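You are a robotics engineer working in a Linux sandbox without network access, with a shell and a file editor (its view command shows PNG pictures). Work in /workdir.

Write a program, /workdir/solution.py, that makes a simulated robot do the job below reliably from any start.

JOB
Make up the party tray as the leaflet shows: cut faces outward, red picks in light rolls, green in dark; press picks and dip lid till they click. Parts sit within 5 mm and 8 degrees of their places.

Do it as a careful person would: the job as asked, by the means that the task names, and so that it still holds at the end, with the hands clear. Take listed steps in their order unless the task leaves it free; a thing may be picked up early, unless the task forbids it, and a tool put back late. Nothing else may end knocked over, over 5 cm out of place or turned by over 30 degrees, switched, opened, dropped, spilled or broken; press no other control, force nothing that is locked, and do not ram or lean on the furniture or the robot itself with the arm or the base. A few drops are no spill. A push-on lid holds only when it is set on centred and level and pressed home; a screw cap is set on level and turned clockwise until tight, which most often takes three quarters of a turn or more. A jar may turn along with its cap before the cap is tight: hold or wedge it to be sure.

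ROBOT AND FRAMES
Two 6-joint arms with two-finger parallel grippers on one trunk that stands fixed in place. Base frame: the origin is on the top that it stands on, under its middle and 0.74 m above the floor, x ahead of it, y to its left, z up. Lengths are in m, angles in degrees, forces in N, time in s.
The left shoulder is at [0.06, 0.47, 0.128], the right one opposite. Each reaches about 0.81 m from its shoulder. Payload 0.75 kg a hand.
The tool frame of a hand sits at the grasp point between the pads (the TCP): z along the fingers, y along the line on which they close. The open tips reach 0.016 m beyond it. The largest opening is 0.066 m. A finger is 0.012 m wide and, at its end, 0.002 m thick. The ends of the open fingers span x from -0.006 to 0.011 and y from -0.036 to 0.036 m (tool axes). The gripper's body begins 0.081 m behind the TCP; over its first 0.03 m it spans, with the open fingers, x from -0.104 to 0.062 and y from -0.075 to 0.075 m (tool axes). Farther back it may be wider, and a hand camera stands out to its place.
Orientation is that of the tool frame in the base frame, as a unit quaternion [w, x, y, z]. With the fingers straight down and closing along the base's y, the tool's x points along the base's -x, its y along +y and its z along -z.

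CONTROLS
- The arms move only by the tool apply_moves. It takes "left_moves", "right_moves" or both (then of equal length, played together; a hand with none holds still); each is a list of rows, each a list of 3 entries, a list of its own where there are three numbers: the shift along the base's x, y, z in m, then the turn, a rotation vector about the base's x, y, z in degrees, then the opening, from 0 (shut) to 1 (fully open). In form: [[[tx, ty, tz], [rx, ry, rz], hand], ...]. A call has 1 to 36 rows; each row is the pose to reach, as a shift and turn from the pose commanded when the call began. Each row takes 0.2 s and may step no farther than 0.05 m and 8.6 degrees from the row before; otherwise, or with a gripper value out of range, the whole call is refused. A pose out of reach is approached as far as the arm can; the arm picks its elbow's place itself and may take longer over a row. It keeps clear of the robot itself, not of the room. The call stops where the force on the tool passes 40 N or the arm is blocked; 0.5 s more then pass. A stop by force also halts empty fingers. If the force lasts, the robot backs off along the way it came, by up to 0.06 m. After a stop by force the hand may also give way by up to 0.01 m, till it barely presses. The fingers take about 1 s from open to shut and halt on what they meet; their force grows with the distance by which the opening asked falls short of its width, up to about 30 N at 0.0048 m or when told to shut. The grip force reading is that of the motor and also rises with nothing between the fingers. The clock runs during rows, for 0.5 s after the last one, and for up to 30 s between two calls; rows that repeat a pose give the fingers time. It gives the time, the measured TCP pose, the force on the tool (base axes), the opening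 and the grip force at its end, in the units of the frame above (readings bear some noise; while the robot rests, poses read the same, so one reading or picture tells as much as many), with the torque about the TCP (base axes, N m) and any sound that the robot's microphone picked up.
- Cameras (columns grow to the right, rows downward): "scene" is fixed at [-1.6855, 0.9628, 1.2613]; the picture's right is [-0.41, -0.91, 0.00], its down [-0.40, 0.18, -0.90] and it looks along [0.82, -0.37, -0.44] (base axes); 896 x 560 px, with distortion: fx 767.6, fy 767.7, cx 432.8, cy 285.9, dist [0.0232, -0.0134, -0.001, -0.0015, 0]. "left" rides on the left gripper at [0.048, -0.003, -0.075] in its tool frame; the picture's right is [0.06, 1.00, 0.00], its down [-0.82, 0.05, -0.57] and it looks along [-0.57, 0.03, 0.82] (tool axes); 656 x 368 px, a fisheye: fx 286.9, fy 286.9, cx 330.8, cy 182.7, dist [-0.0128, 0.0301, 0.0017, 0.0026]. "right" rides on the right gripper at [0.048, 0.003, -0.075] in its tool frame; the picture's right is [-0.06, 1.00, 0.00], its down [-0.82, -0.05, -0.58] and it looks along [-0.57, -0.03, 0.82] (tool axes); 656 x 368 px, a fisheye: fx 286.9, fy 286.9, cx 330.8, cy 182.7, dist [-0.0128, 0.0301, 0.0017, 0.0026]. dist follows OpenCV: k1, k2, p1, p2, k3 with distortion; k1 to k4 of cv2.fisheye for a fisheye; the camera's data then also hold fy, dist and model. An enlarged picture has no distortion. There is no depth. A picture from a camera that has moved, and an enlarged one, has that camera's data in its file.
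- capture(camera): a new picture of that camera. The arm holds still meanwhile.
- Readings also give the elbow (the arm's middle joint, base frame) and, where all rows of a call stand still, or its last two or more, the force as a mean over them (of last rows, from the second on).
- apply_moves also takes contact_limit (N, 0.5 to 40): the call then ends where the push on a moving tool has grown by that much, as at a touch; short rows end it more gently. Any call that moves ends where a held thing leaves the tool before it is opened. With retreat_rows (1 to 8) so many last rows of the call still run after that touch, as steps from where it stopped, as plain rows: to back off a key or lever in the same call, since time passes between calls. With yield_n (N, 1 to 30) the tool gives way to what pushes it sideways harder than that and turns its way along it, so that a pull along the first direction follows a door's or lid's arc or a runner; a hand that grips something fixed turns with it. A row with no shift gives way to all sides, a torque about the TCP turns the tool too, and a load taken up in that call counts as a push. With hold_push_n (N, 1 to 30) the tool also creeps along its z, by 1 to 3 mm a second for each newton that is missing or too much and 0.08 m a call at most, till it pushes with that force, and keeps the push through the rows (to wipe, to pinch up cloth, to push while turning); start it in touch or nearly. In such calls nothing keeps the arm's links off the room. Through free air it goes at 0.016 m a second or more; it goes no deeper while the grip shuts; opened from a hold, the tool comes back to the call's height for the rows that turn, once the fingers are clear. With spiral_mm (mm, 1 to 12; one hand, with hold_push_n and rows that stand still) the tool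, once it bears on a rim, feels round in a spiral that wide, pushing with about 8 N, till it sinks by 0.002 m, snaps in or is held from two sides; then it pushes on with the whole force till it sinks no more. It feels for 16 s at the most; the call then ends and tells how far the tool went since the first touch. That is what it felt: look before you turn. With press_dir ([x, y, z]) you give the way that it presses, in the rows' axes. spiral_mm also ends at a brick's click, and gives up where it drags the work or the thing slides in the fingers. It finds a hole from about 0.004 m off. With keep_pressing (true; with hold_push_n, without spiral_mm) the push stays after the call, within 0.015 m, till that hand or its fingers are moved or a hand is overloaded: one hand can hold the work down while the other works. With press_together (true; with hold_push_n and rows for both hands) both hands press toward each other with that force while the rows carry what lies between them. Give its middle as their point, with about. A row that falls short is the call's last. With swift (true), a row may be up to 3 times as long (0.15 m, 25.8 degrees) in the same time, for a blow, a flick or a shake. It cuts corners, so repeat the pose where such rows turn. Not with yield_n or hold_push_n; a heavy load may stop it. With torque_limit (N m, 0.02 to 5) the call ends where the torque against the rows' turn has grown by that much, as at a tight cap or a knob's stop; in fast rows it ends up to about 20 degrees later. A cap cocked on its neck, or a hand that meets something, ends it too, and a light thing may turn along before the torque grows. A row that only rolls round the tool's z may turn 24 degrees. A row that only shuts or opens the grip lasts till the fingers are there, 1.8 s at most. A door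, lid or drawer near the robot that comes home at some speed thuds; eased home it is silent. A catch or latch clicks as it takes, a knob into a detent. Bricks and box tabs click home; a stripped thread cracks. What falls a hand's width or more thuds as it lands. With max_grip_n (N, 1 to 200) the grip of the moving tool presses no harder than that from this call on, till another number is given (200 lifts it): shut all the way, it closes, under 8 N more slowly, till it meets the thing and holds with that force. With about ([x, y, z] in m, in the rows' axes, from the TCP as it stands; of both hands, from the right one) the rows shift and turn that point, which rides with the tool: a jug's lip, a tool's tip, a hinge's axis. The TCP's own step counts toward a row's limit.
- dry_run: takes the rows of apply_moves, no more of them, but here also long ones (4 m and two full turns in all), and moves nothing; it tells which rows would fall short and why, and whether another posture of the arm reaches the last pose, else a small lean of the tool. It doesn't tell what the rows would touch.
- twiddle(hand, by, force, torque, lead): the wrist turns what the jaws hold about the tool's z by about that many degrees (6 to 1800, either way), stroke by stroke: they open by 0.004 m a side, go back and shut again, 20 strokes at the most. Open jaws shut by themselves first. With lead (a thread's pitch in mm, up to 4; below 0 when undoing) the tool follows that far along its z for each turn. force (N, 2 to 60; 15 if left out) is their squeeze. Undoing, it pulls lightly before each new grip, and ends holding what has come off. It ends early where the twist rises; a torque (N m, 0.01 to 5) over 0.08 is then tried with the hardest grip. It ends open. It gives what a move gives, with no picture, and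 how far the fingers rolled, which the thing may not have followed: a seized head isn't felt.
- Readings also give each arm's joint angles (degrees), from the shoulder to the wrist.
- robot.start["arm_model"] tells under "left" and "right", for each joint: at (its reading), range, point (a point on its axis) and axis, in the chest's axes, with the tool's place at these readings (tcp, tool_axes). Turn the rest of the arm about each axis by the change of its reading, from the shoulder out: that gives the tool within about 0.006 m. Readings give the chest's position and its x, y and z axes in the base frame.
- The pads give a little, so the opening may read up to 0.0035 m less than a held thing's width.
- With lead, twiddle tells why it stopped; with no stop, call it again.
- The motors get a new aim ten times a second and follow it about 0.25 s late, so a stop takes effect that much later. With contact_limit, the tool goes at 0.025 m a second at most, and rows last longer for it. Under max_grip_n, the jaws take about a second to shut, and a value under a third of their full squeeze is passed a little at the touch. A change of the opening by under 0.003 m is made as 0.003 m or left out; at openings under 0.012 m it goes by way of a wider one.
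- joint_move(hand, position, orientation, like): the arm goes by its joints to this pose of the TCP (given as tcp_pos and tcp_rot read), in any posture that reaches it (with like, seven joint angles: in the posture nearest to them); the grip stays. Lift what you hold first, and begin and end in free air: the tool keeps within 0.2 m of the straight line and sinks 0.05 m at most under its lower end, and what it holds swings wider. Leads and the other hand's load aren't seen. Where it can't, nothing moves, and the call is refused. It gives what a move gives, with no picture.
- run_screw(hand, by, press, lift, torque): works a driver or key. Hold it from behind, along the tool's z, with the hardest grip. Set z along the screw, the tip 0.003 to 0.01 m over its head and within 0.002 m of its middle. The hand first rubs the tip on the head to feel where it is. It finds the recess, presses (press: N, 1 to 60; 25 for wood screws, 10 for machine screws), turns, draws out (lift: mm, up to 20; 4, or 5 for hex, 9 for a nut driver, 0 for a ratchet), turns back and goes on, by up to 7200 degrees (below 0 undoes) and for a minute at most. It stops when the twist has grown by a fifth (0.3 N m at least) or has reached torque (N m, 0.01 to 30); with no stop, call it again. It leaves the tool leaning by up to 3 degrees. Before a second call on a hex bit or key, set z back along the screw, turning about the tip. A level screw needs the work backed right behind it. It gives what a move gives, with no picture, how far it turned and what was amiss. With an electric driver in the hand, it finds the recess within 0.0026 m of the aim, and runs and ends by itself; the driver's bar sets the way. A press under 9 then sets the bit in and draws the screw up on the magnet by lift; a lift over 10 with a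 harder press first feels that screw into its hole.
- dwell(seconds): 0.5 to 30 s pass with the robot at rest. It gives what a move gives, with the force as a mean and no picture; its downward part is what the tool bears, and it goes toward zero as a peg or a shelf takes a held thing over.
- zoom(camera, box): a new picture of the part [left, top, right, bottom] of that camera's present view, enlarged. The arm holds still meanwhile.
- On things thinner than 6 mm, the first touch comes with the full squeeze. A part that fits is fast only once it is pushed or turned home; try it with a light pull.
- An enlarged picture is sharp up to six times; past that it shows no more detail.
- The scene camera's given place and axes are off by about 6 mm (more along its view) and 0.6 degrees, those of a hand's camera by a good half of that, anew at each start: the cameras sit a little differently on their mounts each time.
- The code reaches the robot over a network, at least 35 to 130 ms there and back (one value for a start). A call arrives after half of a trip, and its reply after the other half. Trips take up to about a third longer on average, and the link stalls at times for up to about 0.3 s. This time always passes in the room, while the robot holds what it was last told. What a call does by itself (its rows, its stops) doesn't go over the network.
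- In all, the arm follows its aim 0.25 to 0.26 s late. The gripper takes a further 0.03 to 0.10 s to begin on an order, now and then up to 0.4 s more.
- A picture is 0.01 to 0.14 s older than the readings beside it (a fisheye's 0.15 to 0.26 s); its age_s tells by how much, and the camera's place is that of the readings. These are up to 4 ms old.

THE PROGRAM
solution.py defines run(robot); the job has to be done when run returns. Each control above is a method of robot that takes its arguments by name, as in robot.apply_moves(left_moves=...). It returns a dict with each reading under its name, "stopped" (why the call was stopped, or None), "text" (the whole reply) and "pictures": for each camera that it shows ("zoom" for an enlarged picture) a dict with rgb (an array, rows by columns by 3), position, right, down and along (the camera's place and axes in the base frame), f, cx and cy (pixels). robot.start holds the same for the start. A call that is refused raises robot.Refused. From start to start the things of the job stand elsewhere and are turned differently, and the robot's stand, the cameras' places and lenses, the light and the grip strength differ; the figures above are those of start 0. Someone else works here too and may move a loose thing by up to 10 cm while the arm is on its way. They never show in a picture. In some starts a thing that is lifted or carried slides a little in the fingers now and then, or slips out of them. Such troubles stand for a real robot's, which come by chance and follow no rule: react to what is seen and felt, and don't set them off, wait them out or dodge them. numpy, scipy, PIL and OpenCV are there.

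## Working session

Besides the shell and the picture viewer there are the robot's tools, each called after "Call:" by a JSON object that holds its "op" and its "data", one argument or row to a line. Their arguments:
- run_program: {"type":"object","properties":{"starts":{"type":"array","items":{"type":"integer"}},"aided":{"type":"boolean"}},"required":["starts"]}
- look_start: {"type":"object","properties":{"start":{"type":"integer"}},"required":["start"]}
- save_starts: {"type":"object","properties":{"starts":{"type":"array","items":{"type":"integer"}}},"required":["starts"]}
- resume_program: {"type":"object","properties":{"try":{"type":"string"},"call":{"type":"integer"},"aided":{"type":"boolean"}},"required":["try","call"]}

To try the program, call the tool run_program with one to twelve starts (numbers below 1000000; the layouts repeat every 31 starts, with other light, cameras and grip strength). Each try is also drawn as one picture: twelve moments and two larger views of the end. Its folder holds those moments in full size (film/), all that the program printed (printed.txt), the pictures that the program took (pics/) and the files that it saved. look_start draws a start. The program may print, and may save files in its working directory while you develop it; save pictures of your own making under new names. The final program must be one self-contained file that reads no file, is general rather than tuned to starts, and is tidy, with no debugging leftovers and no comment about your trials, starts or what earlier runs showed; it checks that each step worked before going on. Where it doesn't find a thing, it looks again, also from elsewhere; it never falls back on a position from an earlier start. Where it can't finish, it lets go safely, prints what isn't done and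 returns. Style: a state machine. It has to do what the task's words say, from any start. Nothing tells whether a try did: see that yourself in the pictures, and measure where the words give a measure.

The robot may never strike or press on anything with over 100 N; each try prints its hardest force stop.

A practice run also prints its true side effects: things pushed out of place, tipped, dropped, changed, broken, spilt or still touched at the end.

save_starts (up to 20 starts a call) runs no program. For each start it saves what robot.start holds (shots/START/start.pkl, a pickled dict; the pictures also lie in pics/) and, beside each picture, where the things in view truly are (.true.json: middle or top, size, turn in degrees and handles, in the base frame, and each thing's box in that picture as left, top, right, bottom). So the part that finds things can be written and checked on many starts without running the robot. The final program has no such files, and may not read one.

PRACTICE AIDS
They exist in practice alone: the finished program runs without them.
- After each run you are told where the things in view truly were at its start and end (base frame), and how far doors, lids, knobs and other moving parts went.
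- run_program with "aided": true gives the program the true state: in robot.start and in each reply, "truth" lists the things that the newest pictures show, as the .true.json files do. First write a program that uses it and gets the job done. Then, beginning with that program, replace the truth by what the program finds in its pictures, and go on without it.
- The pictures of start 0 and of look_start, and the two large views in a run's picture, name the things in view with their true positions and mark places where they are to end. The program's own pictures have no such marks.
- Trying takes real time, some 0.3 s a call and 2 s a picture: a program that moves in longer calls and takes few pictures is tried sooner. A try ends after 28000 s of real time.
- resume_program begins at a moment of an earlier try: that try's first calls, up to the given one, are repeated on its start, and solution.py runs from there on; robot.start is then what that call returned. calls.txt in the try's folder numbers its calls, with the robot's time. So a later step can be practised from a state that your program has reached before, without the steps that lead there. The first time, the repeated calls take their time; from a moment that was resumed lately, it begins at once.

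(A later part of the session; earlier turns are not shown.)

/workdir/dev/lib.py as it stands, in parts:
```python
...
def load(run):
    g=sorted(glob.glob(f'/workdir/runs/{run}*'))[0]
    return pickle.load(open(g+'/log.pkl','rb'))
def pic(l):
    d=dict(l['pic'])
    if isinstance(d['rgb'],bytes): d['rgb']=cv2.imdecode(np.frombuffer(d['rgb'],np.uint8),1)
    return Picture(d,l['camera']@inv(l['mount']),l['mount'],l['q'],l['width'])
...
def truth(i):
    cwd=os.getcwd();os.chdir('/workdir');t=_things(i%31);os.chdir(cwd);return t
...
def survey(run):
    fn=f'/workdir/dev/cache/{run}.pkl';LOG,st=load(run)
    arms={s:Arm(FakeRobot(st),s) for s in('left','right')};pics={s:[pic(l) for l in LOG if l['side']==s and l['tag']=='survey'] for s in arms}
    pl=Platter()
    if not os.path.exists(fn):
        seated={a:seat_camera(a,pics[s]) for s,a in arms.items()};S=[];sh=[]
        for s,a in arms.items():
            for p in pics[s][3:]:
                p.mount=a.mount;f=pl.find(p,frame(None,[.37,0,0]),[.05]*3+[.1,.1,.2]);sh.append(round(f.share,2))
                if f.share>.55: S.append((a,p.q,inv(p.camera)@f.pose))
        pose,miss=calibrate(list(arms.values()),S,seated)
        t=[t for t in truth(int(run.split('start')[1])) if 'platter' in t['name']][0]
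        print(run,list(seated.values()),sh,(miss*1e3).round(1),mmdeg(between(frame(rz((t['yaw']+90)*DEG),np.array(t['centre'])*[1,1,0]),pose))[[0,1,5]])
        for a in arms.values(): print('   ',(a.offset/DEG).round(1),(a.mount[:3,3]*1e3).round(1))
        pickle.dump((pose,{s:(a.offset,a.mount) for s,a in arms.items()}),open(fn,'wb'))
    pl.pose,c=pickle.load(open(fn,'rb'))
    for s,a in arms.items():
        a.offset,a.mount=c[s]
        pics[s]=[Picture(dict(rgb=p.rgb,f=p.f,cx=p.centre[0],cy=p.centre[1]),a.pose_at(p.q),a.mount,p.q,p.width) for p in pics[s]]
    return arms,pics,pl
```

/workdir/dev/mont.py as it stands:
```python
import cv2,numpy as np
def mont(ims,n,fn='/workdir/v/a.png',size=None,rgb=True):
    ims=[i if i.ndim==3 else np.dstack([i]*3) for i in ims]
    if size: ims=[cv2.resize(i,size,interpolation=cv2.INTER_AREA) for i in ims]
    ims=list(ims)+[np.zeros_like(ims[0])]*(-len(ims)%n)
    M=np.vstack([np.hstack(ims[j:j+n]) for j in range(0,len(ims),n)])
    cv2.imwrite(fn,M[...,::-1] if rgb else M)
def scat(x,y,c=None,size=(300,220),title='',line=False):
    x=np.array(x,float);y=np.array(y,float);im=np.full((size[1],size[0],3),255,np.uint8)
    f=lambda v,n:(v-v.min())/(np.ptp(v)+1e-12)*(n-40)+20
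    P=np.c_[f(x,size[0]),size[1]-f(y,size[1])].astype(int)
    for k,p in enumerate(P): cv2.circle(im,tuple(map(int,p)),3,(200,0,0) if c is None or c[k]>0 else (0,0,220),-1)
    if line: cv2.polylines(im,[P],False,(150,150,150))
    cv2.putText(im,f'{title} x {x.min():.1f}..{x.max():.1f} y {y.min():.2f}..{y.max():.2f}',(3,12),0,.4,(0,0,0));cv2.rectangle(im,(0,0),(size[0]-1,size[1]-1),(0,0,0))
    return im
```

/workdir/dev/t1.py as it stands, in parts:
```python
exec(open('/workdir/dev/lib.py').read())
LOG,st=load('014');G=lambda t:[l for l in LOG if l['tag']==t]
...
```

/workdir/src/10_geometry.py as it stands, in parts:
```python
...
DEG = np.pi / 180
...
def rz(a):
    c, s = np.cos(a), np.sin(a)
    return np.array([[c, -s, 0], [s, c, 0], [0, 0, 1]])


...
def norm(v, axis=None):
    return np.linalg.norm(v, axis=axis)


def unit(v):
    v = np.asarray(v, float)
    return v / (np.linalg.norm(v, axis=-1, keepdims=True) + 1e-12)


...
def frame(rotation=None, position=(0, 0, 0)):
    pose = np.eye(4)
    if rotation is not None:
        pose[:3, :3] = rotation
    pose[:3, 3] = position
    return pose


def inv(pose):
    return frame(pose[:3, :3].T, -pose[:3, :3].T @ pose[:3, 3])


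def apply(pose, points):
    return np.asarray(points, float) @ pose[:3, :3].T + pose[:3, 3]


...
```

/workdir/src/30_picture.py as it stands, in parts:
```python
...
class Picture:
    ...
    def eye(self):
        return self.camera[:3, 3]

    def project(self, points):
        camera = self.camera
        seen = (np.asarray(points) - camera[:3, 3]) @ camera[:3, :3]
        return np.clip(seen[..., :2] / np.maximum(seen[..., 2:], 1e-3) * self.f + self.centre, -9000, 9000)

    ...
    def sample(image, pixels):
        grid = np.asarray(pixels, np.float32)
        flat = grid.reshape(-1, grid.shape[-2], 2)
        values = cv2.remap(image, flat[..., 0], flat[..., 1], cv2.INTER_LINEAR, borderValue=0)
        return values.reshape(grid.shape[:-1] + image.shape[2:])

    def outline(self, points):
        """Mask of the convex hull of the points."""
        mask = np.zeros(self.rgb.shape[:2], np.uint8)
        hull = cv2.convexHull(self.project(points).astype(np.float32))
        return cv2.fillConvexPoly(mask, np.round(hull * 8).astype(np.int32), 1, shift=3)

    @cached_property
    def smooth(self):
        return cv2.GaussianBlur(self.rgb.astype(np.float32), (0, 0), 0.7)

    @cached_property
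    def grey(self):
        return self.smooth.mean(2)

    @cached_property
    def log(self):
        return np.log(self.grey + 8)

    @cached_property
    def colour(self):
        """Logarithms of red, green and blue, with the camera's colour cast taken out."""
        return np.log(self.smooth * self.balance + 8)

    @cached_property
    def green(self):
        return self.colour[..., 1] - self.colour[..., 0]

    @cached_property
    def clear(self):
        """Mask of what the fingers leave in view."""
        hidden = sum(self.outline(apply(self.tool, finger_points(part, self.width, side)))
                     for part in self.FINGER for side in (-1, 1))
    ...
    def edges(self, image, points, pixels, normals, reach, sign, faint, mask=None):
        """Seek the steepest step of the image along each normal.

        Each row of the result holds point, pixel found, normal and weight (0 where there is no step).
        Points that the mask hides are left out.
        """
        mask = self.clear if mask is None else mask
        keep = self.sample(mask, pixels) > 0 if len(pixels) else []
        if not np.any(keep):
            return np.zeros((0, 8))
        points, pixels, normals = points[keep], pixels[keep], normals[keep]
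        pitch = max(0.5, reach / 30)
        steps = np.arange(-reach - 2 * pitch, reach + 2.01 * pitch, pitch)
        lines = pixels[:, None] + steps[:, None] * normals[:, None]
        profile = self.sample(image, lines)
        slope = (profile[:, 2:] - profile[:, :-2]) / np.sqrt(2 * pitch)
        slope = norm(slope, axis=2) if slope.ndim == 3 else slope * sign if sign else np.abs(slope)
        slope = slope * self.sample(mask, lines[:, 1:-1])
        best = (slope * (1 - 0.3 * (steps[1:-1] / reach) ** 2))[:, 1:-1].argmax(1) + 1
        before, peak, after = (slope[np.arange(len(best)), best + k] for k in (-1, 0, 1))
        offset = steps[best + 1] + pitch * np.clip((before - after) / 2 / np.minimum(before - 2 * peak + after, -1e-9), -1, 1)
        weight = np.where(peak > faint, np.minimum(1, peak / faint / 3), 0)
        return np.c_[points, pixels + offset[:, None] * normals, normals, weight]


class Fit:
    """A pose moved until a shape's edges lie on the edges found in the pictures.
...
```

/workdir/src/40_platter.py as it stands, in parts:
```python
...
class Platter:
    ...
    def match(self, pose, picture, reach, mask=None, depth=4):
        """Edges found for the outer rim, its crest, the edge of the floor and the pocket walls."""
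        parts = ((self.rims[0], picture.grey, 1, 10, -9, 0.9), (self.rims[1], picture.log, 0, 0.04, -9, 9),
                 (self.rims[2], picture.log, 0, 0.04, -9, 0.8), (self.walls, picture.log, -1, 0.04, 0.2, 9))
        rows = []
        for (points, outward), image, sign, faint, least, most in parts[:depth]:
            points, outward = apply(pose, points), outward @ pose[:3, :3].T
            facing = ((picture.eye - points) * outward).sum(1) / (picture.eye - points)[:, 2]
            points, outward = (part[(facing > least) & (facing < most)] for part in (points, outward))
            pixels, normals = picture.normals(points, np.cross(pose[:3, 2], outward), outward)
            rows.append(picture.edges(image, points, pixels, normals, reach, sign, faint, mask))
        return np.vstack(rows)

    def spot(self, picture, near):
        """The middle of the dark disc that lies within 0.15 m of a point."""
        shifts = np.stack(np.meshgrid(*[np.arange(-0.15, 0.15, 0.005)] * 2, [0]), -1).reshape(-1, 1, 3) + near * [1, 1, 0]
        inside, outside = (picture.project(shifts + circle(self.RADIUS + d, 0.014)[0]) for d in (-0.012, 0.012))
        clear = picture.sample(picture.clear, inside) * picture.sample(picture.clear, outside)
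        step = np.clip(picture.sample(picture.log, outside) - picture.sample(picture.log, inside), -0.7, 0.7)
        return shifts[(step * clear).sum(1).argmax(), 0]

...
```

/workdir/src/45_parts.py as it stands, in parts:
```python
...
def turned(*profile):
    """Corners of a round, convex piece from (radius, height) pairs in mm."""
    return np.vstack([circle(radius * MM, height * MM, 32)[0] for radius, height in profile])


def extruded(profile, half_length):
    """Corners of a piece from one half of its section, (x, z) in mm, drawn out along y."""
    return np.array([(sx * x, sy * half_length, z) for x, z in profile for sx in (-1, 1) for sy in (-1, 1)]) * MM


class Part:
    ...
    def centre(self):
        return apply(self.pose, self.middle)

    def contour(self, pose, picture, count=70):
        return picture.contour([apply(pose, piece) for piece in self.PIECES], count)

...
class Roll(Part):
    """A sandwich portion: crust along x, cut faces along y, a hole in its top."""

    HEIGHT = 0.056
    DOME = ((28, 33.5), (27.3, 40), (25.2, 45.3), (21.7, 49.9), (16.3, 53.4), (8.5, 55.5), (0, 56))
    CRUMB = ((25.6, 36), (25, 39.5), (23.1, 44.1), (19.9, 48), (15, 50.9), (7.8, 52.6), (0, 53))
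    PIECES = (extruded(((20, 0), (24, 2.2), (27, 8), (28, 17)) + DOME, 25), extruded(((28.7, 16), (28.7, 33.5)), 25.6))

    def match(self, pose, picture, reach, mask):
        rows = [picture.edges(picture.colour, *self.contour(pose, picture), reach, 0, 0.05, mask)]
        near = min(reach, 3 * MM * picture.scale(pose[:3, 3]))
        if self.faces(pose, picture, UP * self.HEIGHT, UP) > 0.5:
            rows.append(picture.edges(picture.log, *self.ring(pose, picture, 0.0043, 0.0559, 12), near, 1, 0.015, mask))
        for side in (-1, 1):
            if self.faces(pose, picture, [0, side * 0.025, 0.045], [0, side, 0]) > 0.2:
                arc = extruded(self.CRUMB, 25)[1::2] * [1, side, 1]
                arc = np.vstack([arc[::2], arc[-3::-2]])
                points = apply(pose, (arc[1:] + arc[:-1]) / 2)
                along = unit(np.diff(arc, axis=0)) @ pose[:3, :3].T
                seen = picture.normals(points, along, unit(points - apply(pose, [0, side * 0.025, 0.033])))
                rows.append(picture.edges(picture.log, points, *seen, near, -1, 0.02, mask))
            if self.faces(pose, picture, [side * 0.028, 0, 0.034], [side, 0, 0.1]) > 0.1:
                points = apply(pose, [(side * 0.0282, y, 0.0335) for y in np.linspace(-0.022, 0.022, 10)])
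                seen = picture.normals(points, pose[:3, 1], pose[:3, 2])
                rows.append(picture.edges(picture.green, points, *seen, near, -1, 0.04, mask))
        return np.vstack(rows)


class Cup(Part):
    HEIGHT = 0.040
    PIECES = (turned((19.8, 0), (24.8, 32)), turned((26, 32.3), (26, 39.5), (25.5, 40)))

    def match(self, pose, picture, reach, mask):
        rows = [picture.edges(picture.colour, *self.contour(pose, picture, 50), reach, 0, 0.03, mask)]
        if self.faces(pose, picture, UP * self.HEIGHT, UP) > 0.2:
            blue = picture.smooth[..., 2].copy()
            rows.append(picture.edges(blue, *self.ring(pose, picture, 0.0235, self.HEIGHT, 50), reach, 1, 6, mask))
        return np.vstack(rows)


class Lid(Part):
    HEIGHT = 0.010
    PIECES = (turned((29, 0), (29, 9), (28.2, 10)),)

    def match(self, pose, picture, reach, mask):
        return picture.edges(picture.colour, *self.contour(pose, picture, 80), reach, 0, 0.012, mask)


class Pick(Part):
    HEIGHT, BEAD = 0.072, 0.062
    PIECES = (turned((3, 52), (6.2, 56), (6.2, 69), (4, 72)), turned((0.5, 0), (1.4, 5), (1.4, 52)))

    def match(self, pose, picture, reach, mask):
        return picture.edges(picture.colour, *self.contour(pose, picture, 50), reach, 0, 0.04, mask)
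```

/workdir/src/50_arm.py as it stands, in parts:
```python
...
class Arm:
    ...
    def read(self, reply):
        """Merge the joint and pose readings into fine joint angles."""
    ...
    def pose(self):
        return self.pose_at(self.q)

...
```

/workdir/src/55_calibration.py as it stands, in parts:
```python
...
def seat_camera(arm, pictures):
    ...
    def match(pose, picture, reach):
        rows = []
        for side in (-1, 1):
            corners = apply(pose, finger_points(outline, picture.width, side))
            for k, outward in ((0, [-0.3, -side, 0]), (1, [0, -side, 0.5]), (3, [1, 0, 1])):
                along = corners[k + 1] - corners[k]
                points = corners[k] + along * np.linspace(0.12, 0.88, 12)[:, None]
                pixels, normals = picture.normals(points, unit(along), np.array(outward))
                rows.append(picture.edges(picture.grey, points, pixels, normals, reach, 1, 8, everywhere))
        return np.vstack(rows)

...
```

View /workdir/v/a.png

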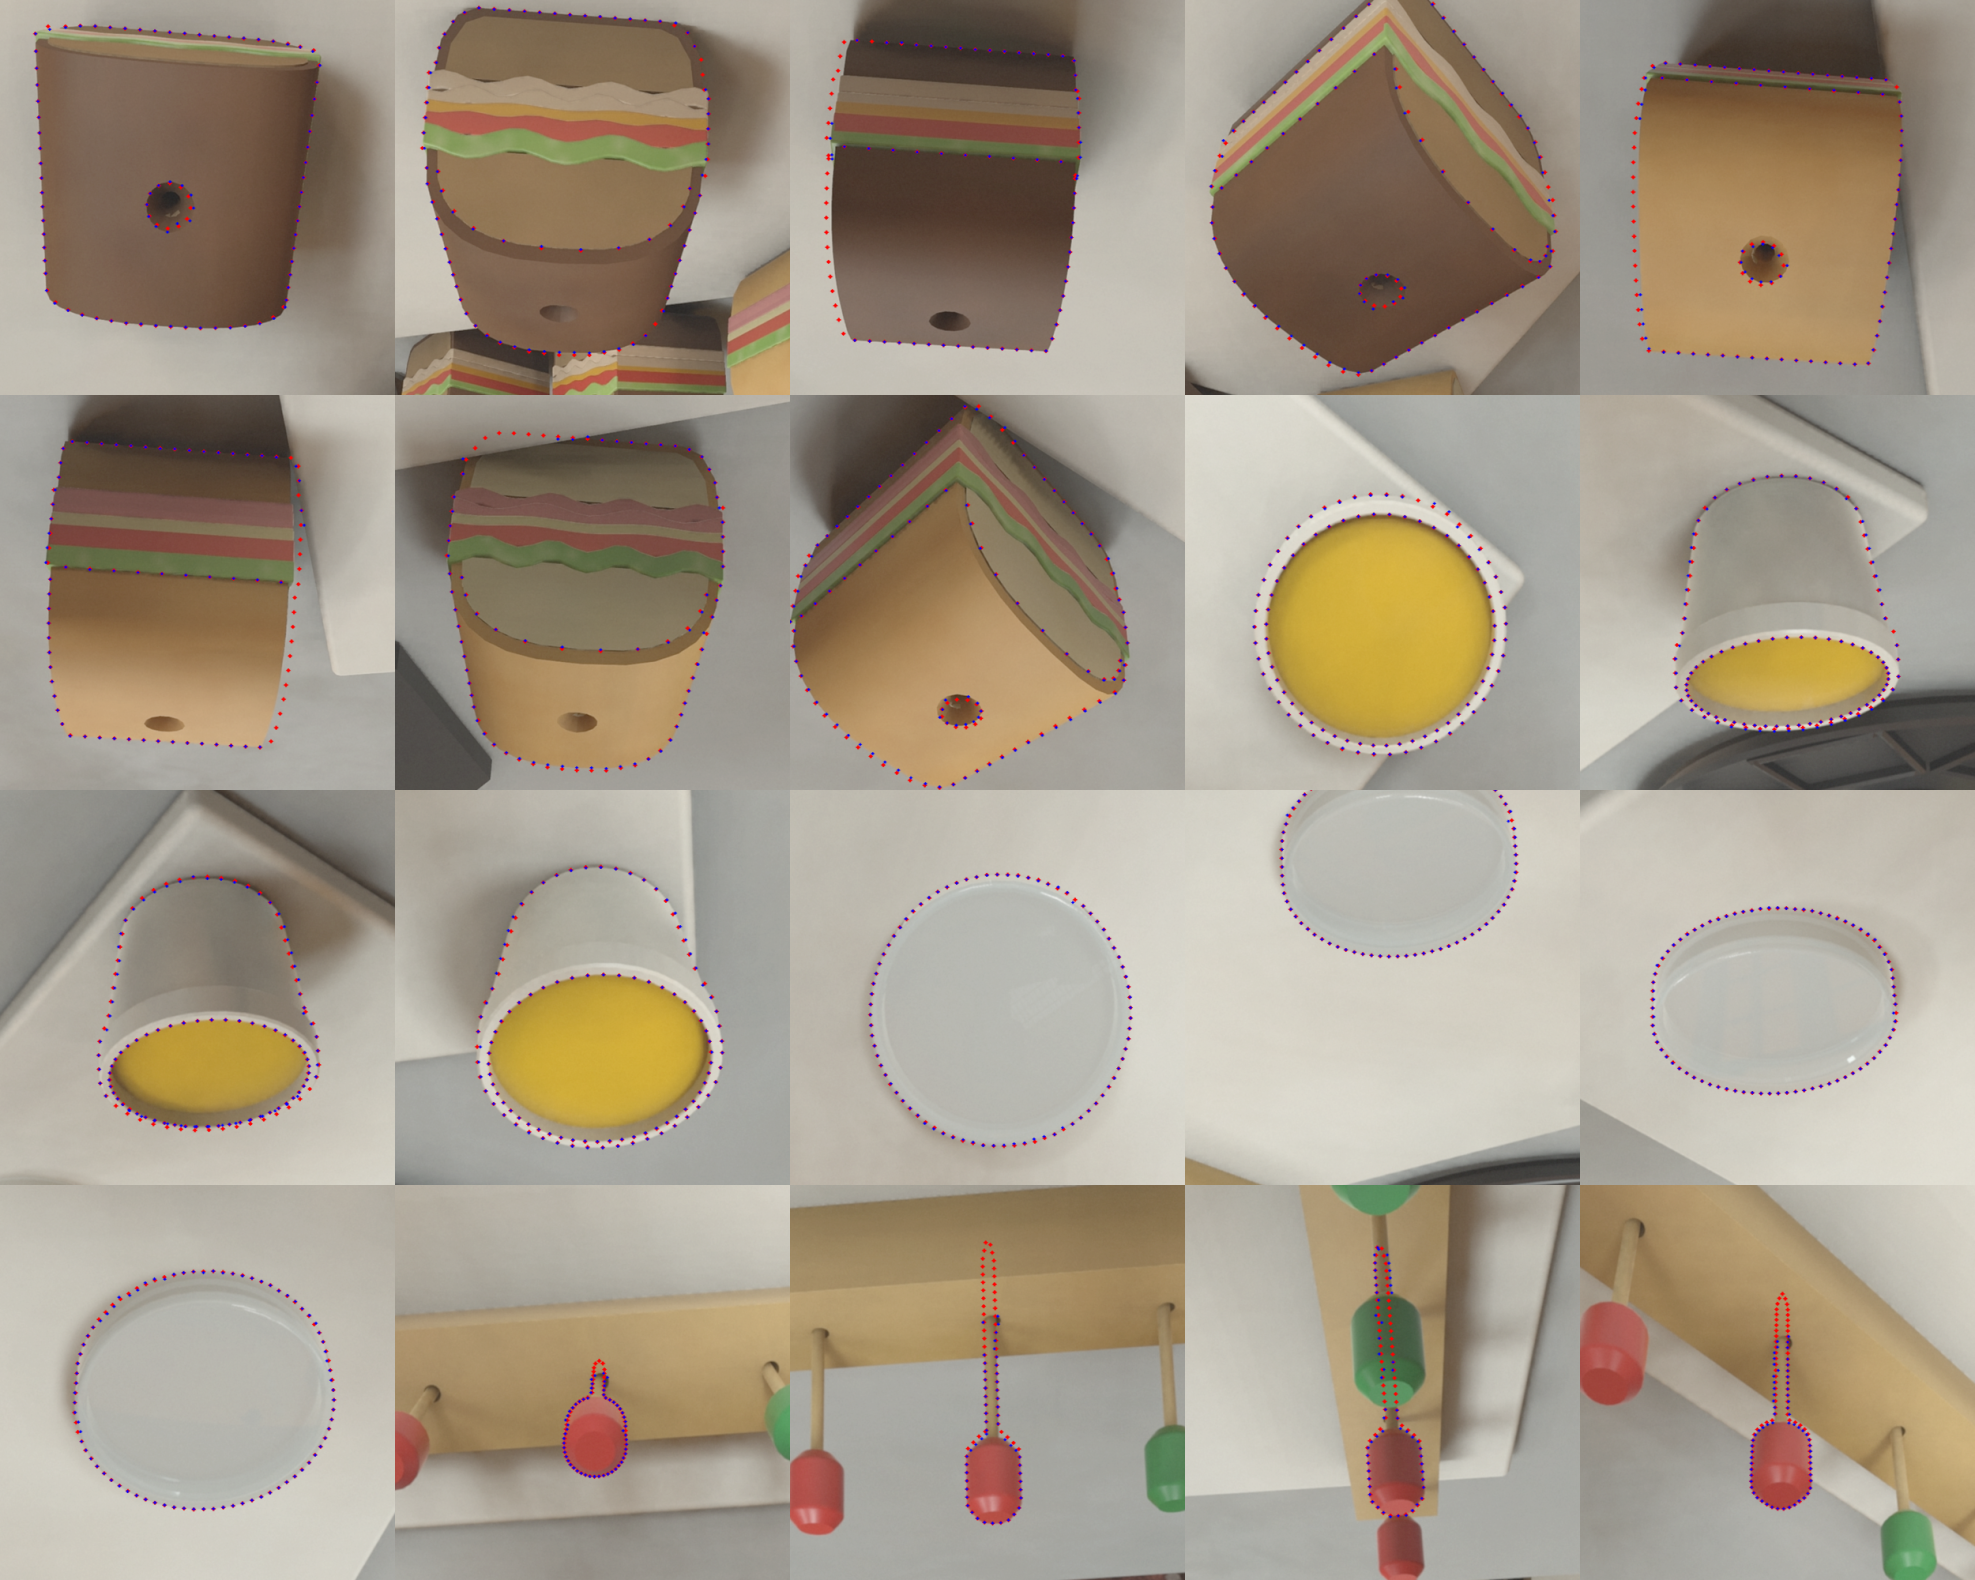

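```bash
cd /workdir; python3 - <<'E'
s=open('src/30_picture.py').read()
a=s.index("    @cached_property\n    def smooth");b=s.index("    @cached_property\n    def clear")
s=s[:a]+'''    @cached_property
    def colour(self):
        """Red, green and blue, lightly smoothed and with the camera's colour cast taken out."""
        return cv2.GaussianBlur(self.rgb.astype(np.float32), (0, 0), 0.7) * self.balance

    @cached_property
    def grey(self):
        return self.colour.mean(2)

    @cached_property
    def blue(self):
        return self.colour[..., 2].copy()

    @cached_property
    def green(self):
        return self.colour[..., 1] - self.colour[..., 0]

'''+s[b:]
s=s.replace("slope = slope * self.sample(mask, lines[:, 1:-1])","slope = slope * self.sample(mask, lines[:, 1:-1]) / (self.sample(self.grey, lines).mean(1, keepdims=True) + 8)")
s=s.replace('''        Points that the mask hides are left out.
''','''        A step is faint below that share of the brightness. Points that the mask hides are left out.
''')
open('src/30_picture.py','w').write(s)
s=open('src/40_platter.py').read()
s=s.replace('''((self.rims[0], picture.grey, 1, 10, -9, 0.9), (self.rims[1], picture.log, 0, 0.04, -9, 9),
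                 (self.rims[2], picture.log, 0, 0.04, -9, 0.8), (self.walls, picture.log, -1, 0.04, 0.2, 9))''','''((self.rims[0], 1, 0.1, -9, 0.9), (self.rims[1], 0, 0.04, -9, 9),
                 (self.rims[2], 0, 0.04, -9, 0.8), (self.walls, -1, 0.04, 0.2, 9))''')
s=s.replace("for (points, outward), image, sign,","for (points, outward), sign,").replace("picture.edges(image,","picture.edges(picture.grey,")
s=s.replace("np.clip(picture.sample(picture.log, outside) - picture.sample(picture.log, inside), -0.7, 0.7)","np.clip(np.log((picture.sample(picture.grey, outside) + 8) / (picture.sample(picture.grey, inside) + 8)), -0.7, 0.7)")
open('src/40_platter.py','w').write(s)
s=open('src/45_parts.py').read()
s=s.replace("picture.log","picture.grey").replace("            blue = picture.smooth[..., 2].copy()\n","").replace("picture.edges(blue,","picture.edges(picture.blue,").replace("reach, 1, 6, mask","reach, 1, 0.05, mask")
open('src/45_parts.py','w').write(s)
s=open('src/55_calibration.py').read()
s=s.replace("reach, 1, 8, everywhere","reach, 1, 0.1, everywhere")
open('src/55_calibration.py','w').write(s)
E
cd dev; cat > dims.py <<'E'
exec(open('/workdir/dev/lib.py').read())
LOG,st=load('014');G=lambda t:[l for l in LOG if l['tag']==t]
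src=open('/workdir/src/45_parts.py').read()
def mk(kind,x):
    if kind=='roll':
        s=src.replace('self.DOME','DOME').replace('+ DOME, 25)',f'+ DOME, {x[0]})').replace('(28.7, 16), (28.7, 33.5)), 25.6',f'({x[1]}, 16), ({x[1]}, 33.5)), {x[2]}').replace('0.0043',f'{x[3]/1e3}').replace('extruded(self.CRUMB, 25)',f'extruded(self.CRUMB, {x[0]})').replace('y, 0.0335',f'y, {x[4]/1e3}')
        s=s.replace('    CRUMB =',f'    DOME=tuple((a*{x[5]}/28,33.5+(b-33.5)*({x[6]}-33.5)/22.5) for a,b in DOME)\n    CRUMB =').replace('    PIECES = (extruded',f'    CRUMB=tuple((a*{x[7]}/25.6,33.5+(b-33.5)*({x[8]}-33.5)/19.5) for a,b in CRUMB)\n    PIECES = (extruded').replace('(28, 17))',f'({x[5]}, 17))').replace('(27, 8)',f'({x[5]-1}, 8)');c='Roll'
    if kind=='cup': s=src.replace('(19.8, 0), (24.8, 32)',f'({x[0]}, 0), ({x[1]}, 32)').replace('(26, 32.3), (26, 39.5), (25.5, 40)',f'({x[2]}, 32.3), ({x[2]}, 39.5), ({x[2]-.5}, 40)').replace('0.0235, self.HEIGHT',f'{x[3]/1e3},{x[4]/1e3}');c='Cup'
    if kind=='lid': s=src.replace('(29, 0), (29, 9), (28.2, 10)',f'({x[0]}, 0), ({x[1]}, {x[2]-1}), ({x[1]-.8}, {x[2]})');c='Lid'
    if kind=='pick': s=src.replace('(3, 52), (6.2, 56), (6.2, 69), (4, 72)',f'({x[0]}, {x[1]}), ({x[2]}, {x[3]}), ({x[2]}, {x[4]}), ({x[5]}, 72)').replace('(0.5, 0), (1.4, 5), (1.4, 52)',f'({x[6]}, 24), ({x[6]}, {x[1]})');c='Pick'
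    g=dict(globals());exec(s,g);return g[c]('')
for kind,tags,x in(('roll',('turkey','ham'),[24.4,28.4,25,4.3,33.5,27.7,56,25.6,53]),('cup',('cup',),[19.8,24.8,26,23.5,40]),('lid',('lid',),[29,29,10]),('pick',('pick',),[3,53.5,6.2,57,69,4,1.4])):
    x=np.array(x,float);S=[];part=mk(kind,x)
    for tag in tags:
        L=G(tag);ps=[pic(l) for l in L];g=frame(rz(L[0]['yaw']*DEG),L[0]['c']-[0,0,part.HEIGHT/2+.01*(tag=='pick')]);S.append([ps,g])
    def ev(x,its=(2,2)):
        part=mk(kind,x);m=lambda pose,p,r:part.match(pose,p,r,p.clear);c=0;sh=[]
        for ps,g in S:
            for p,h in zip(ps,g):
                r=m(h,p,4);d=((p.project(r[:,:3])-r[:,3:5])*r[:,5:7]).sum(1);e=np.where(r[:,7]>0,1/(1+(d/1.)**2),0);sh.append(e.mean())
        return np.mean(sh)
    for it in range(5):
        part=mk(kind,x);m=lambda pose,p,r:part.match(pose,p,r,p.clear)
        for s in S:
            g=s[1] if it==0 else s[1][0];f=Fit(m,g,s[0],(15,10,6,4,3,2),[.01]*3+[.2]*3,1.5)
            s[1]=[]
            for p in s[0]:
                v=unit(f.pose[:3,3]-p.eye);s[1].append(Fit(m,f.pose,[p],(3,2,1.5),[.0002]*3+[.002]*3,.8).pose)
        for j in range(len(x)):
            e=np.eye(len(x))[j];c=[-.3,-.1,0,.1,.3];x=x+e*c[int(np.argmax([ev(x+e*d) for d in c]))]
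        print(kind,x.round(2),round(ev(x),3))
E
time python3 dims.py
```

```text
roll [24.4 28.3 24.9  4.4 33.6 27.8 56.  25.5 52.7] 0.485
roll [24.4 28.3 24.9  4.5 33.7 27.8 56.  25.5 52.4] 0.493
roll [24.4 28.3 24.8  4.6 33.8 27.8 56.1 25.5 52.3] 0.493
roll [24.4 28.3 24.8  4.7 33.8 27.8 56.1 25.6 52.3] 0.494
roll [24.4 28.3 24.7  4.8 33.9 27.8 56.2 25.6 52.3] 0.49
cup [20.1 24.9 25.9 23.5 40. ] 0.579
cup [20.2 24.9 25.9 23.5 39.9] 0.587
cup [20.2 25.  25.9 23.5 39.8] 0.581
cup [20.1 25.1 25.8 23.5 39.7] 0.588
cup [20.1 25.2 25.8 23.5 39.7] 0.598
lid [29.  28.9 10.1] 0.382
lid [29.  28.8 10.1] 0.402
lid [29.  28.7 10.1] 0.409
lid [29.  28.7 10.1] 0.43
lid [29.1 28.6 10.1] 0.391
pick [ 3.3 53.2  6.3 56.7 68.9  4.   1.4] 0.523
pick [ 3.2 53.1  6.3 56.7 68.9  3.7  1.4] 0.543
pick [ 3.2 53.   6.3 56.7 68.9  3.7  1.4] 0.552
pick [ 3.2 53.1  6.3 56.7 68.9  3.7  1.4] 0.55
pick [ 3.1 53.1  6.3 56.6 68.9  3.7  1.4] 0.545
real	0m12.816s
user	0m12.539s
sys	0m0.432s
```

```bash
cd /workdir; python3 - <<'E'
s=open('src/45_parts.py').read()
a=s.index("    DOME =");b=s.index("    def match(self, pose, picture, reach, mask):\n        rows = [picture.edges(picture.colour, *self.contour(pose, picture), reach")
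s=s[:a]+'''    CRUMB = ((25.6, 36), (25, 39.3), (23.1, 43.8), (19.9, 47.5), (15, 50.4), (7.8, 52), (0, 52.4))
    PIECES = (extruded(((20, 0), (24, 2.2), (26.8, 8), (28.1, 17), (28.1, 33.5), (27.1, 40), (25, 45.3), (21.5, 49.9),
                        (16.2, 53.4), (8.5, 55.5), (0, 56)), 24.5),)

'''+s[b:]
s=s.replace("0.0043","0.0046").replace("extruded(self.CRUMB, 25)","extruded(self.CRUMB, 24.4)").replace("y, 0.0335","y, 0.0338")
s=s.replace("turned((19.8, 0), (24.8, 32)), turned((26, 32.3), (26, 39.5), (25.5, 40))","turned((20.1, 0), (25.1, 32)), turned((25.9, 32.3), (25.9, 39.5), (25.4, 40))")
s=s.replace("(29, 0), (29, 9), (28.2, 10)","(29, 0), (28.8, 9), (28, 10)")
s=s.replace("(3, 52), (6.2, 56), (6.2, 69), (4, 72)), turned((0.5, 0), (1.4, 5), (1.4, 52))","(3.2, 53), (6.3, 56.7), (6.3, 69), (3.7, 72)), turned((0.5, 0), (1.4, 5), (1.4, 53))")
open('src/45_parts.py','w').write(s)
E
cat > src/60_maps.py <<'E'
# ------------------------------------------------------- the table from above

class Overhead:
    """Maps of the table top, each merged from several pictures at one height."""

    CELL, CORNER, SIZE = 0.002, np.array([0.03, -0.62]), (365, 620)

    def __init__(self, pictures):
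        self.pictures = pictures
        self.ground = np.stack(np.meshgrid(*map(np.arange, self.SIZE)), -1) * self.CELL + self.CORNER

    def flat(self, picture, image, height):
        """The image as it falls on a level plane."""
        camera = picture.camera
        lens = np.array([[picture.f, 0, picture.centre[0]], [0, picture.f, picture.centre[1]], [0, 0, 1]])
        plane = np.c_[np.eye(3)[:, :2] * self.CELL, np.r_[self.CORNER, height] - camera[:3, 3]]
        return cv2.warpPerspective(image, lens @ camera[:3, :3].T @ plane, self.SIZE, flags=cv2.INTER_LINEAR | cv2.WARP_INVERSE_MAP)

    def worth(self, picture, height):
        """How well the picture shows each cell: 0 where it is hidden, far off or seen at a slant."""
        away = np.dstack([self.ground - picture.eye[:2], np.full(self.SIZE[::-1], height - picture.eye[2])])
        distance = norm(away, axis=2)
        fair = np.clip((-away[..., 2] / distance - 0.55) / 0.25, 0, 1) * np.clip((0.7 - distance) / 0.2, 0, 1)
        return (fair * (away @ picture.camera[:3, 2] > 0) * self.flat(picture, picture.clear, height)).astype(np.float32)

    def patches(self, tint, height, radius):
        """How fully a disc at that height shows the tint, in all pictures that see it."""
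        disc = self.disc(radius)
        total = weight = 0
        for picture in self.pictures:
            worth = self.worth(picture, height)
            total = total + worth * self.flat(picture, tint(picture), height)
            weight = weight + worth
        return cv2.filter2D(total, -1, disc / disc.sum()) / (cv2.filter2D(weight, -1, disc / disc.sum()) + 0.1)

    def rings(self, height, inner, outer):
        """How nearly the edges round each cell run in a circle with a radius between those two."""
        band = self.disc(outer)
        offsets = np.arange(len(band)) - len(band) // 2
        spoke = offsets + 1j * offsets[:, None]
        kernel = band * (np.abs(spoke) * self.CELL > inner) * np.exp(2j * np.angle(spoke))
        kernel /= np.abs(kernel).sum()
        total = weight = 0
        for picture in self.pictures:
            worth = cv2.erode(self.worth(picture, height), np.ones((7, 7)))
            flat = np.log(cv2.GaussianBlur(self.flat(picture, picture.grey, height), (0, 0), 0.7) + 8)
            slope = cv2.Sobel(flat, -1, 1, 0) + 1j * cv2.Sobel(flat, -1, 0, 1)
            total = total + worth * slope ** 2 / (np.abs(slope) ** 2 + 0.1 ** 2)
            weight = weight + worth
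        score = sum(cv2.filter2D(np.float32(part(total)), -1, np.float32(part(kernel))) for part in (np.real, np.imag))
        return score / (cv2.filter2D(weight, -1, np.float32(np.abs(kernel))) + 0.2)

    def disc(self, radius):
        offsets = np.arange(-int(radius / self.CELL), int(radius / self.CELL) + 1) * self.CELL
        return (np.hypot(offsets, offsets[:, None]) <= radius).astype(np.float32)

    def peaks(self, score, least, apart, count):
        """The best places of a map, no two of them nearer than apart."""
        score = score.copy()
        for _ in range(count):
            cell = np.unravel_index(score.argmax(), score.shape)
            if score[cell] < least:
                return
            yield self.ground[cell]
            score[norm(self.ground - self.ground[cell], axis=2) < apart] = 0


def tinted(more, less, low, high):
    """A function that marks where one colour channel of a picture outweighs another."""
    def tint(picture):
        ratio = np.log((picture.colour[..., more] + 8) / (picture.colour[..., less] + 8))
        return np.clip((ratio - low) / (high - low), 0, 1)
    return tint


def colour_balance(pictures):
    """Gains that make the grey table top grey."""
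    top = np.stack(np.meshgrid(np.linspace(0.1, 0.5, 30), np.linspace(-0.55, 0.55, 60), [0]), -1).reshape(-1, 3)
    seen = np.vstack([picture.sample(picture.rgb, picture.project(top)) * picture.sample(picture.clear, picture.project(top))[:, None]
                      for picture in pictures]).astype(np.float32)
    seen = seen[seen.min(1) > 50]
    return np.median(seen.mean(1, keepdims=True) / seen, 0).astype(np.float32)


E
cd dev; python3 - <<'E'
s=open('lib.py').read()
s=s.replace("    return arms,pics,pl","        a.balance=colour_balance(pics[s])\n        for p in pics[s]: p.balance=a.balance\n    return arms,pics,pl")
open('lib.py','w').write(s)
E
rm -f cache/*; cat > t1.py <<'E'
exec(open('/workdir/dev/lib.py').read())
ims=[]
show=lambda m:np.ascontiguousarray((np.clip(m,0,1)*255).astype(np.uint8).swapaxes(0,1)[::-1,::-1])
for i in(0,1,8,23,26):
    arms,pics,pl=survey(f'013_start{i}');O=Overhead(pics['left']+pics['right']);t=time.time()
    W=[O.worth(p,.005) for p in O.pictures]
    mos=sum(O.flat(p,p.colour,.005)*w[...,None] for p,w in zip(O.pictures,W))/(sum(W)[...,None]+1e-3)
    a=O.patches(tinted(0,2,.22,.42),.045,.02);b=O.patches(tinted(1,2,.8,1.1),.04,.016);r=O.patches(tinted(0,1,.6,.9),.073,.005);g=O.patches(tinted(1,0,.3,.55),.073,.005)
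    c=O.rings(.008,.025,.032);d=O.rings(.025,.018,.032);print(time.time()-t)
    ims+=[show(mos/255),show(np.dstack([a,np.maximum(b,g),np.maximum(r,g)])),show(np.dstack([c,d,d])*2)]
mont(ims,3)
E
python3 t1.py
```

```text
013_start0 [True, True] [0.75, 0.72, 0.77, 0.87, 0.8, 0.89, 0.87, 0.81, 0.86, 0.78] [0.2 1.  1.  0.5 0.3 0.1 0.9 0.5 0.6 0.2] [-3.  -0.2  0. ]
    [ 0.3  0.1 -0.3 -0.2  1.9 -0.2] [ 45.2  -1.5 -75.5]
    [ 1.8  0.1 -0.2 -3.7 -0.6 -1.2] [ 49.2   2.8 -78.6]
1.7542130947113037
013_start1 [True, True] [0.47, 0.62, 0.45, 0.74, 0.7, 0.88, 0.91, 0.8, 0.87, 0.78] [2.6 0.9 0.1 0.1 0.8 1.1 0.  0.3] [-4.3 -3.2  0.2]
    [ 0.5 -0.  -0.5 -2.   1.6  1.6] [ 47.6  -4.6 -75.6]
    [ 1.1 -0.1  0.6 -3.1  0.4  1.1] [ 49.3   5.1 -80.5]
1.5641238689422607
013_start8 [True, True] [0.74, 0.67, 0.76, 0.86, 0.78, 0.9, 0.89, 0.84, 0.9, 0.81] [0.3 2.1 0.8 0.9 0.4 0.2 0.8 0.7 0.6 0.5] [ 4.9 -2.6  0.1]
    [ 1.3 -0.1 -0.1 -3.7 -1.1  4.1] [ 52.3   2.1 -80.7]
    [ 0.2 -0.1 -0.1 -1.  -0.9  3.6] [ 51.9   4.1 -76.4]
1.4621329307556152
013_start23 [True, True] [0.7, 0.5, 0.43, 0.9, 0.41, 0.86, 0.8, 0.75, 0.77, 0.72] [0.2 0.6 0.1 0.3 0.7 0.4 0.3] [ 4.9  1.9 -0.4]
    [-0.8  0.1  0.1  2.8 -1.8 -1.2] [ 51.1  -4.  -78.3]
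    [-0.5  0.  -0.2  1.5 -1.2  2.3] [ 52.4   2.8 -74.2]
1.7134454250335693
013_start26 [True, True] [0.78, 0.35, 0.77, 0.88, 0.79, 0.89, 0.89, 0.82, 0.86, 0.8] [0.1 1.5 0.4 0.4 0.1 0.2 0.5 0.3 0.2] [ 2.9 -3.  -0.7]
    [-0.7  0.2  0.   0.5 -2.1  2.5] [ 47.2  -0.3 -73. ]
    [-0.6 -0.2  0.2  0.2  0.2  0.9] [ 41.6   4.3 -65.1]
1.6912100315093994
```

View /workdir/v/a.png

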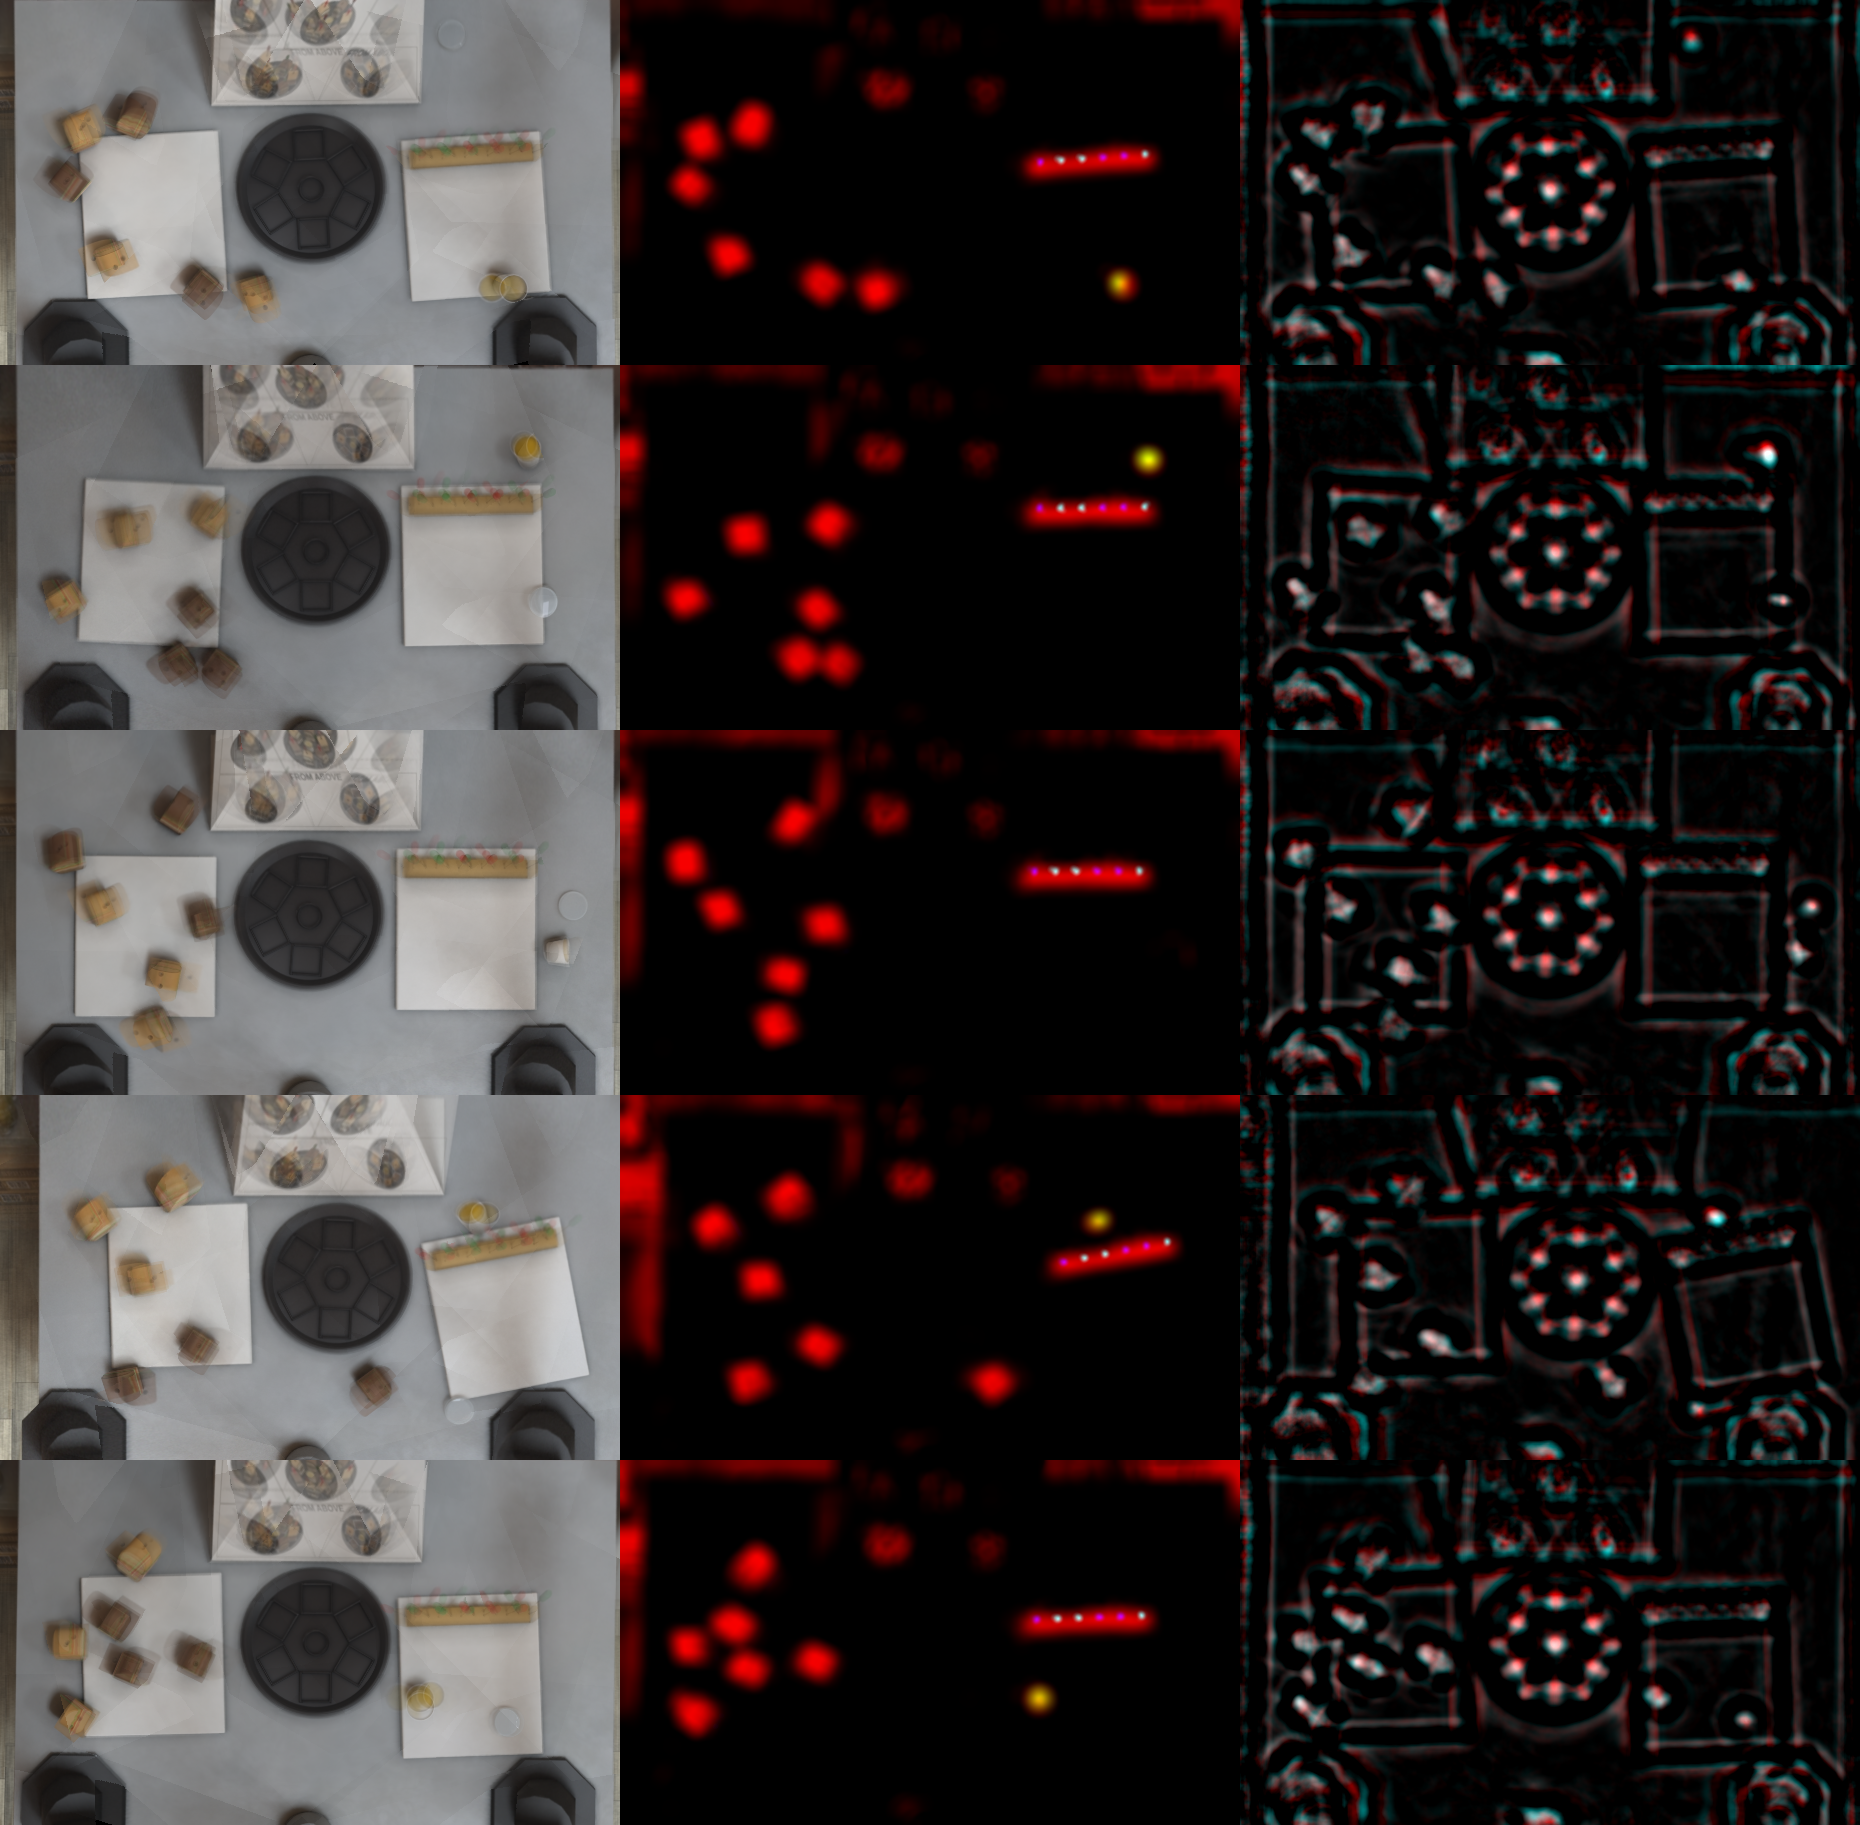

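```bash
cd /workdir/dev; python3 - <<'E'
exec(open('/workdir/dev/lib.py').read())
S=set()
for i in range(31):
    for t in truth(i):
        S.add((t['name'],tuple(t['size'])))
        if t['name']=='leaflet': print(t['centre'],t['yaw'],end=' ')
print(S)
for i in(3,4,5,8,9,12,16):
    T=truth(i);b=[t for t in T if t['name']=='cutting board' and t['centre'][1]<0][0];O=frame(rz((b['yaw']+90)*DEG),np.array(b['centre'])*[1,1,0])
    print(apply(inv(O),sorted([t['centre'] for t in T if t['name']=='bead pick'],key=lambda c:c[1]))[[0,-1]].ravel())
print([t for t in truth(8) if 'honey' in t['name']])
E
```

```text
[0.649, -0.015, 0.133] -90.0 [0.651, 0.051, 0.133] -89.0 [0.65, -0.024, 0.133] -90.0 [0.65, -0.01, 0.133] -90.0 [0.65, -0.06, 0.133] -90.0 [0.646, -0.045, 0.133] -92.0 [0.65, -0.01, 0.133] -90.0 [0.65, -0.01, 0.133] -90.0 {('dip lid', (0.058, 0.058, 0.01)), ('turkey hoagie portion', (0.056, 0.05, 0.056)), ('cutting board', (0.28, 0.32, 0.01)), ('ham hoagie portion', (0.056, 0.05, 0.056)), ('party platter', (0.292, 0.292, 0.016)), ('leaflet', (0.42, 0.193, 0.265)), ('bead pick', (0.013, 0.013, 0.072)), ('cutting board', (0.28, 0.32, 0.032)), ('honey mustard dip', (0.052, 0.052, 0.04))}
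[ 0.117 -0.105  0.046  0.115  0.105  0.046]
[ 0.114 -0.107  0.046  0.115  0.103  0.046]
[ 0.116 -0.105  0.046  0.115  0.105  0.046]
[ 0.116 -0.106  0.046  0.115  0.104  0.046]
[ 0.116 -0.064  0.046  0.115  0.104  0.046]
[ 0.116 -0.105  0.046  0.115  0.105  0.046]
[ 0.115 -0.107  0.046  0.115  0.104  0.046]
[{'name': 'honey mustard dip', 'centre': [0.311, -0.497, 0.023], 'size': [0.052, 0.052, 0.04], 'yaw': 14.0, 'tilt': 78, 'foot_top_z': [-0.017, 0.062], 'box': [69, 83, 114, 128]}]
```

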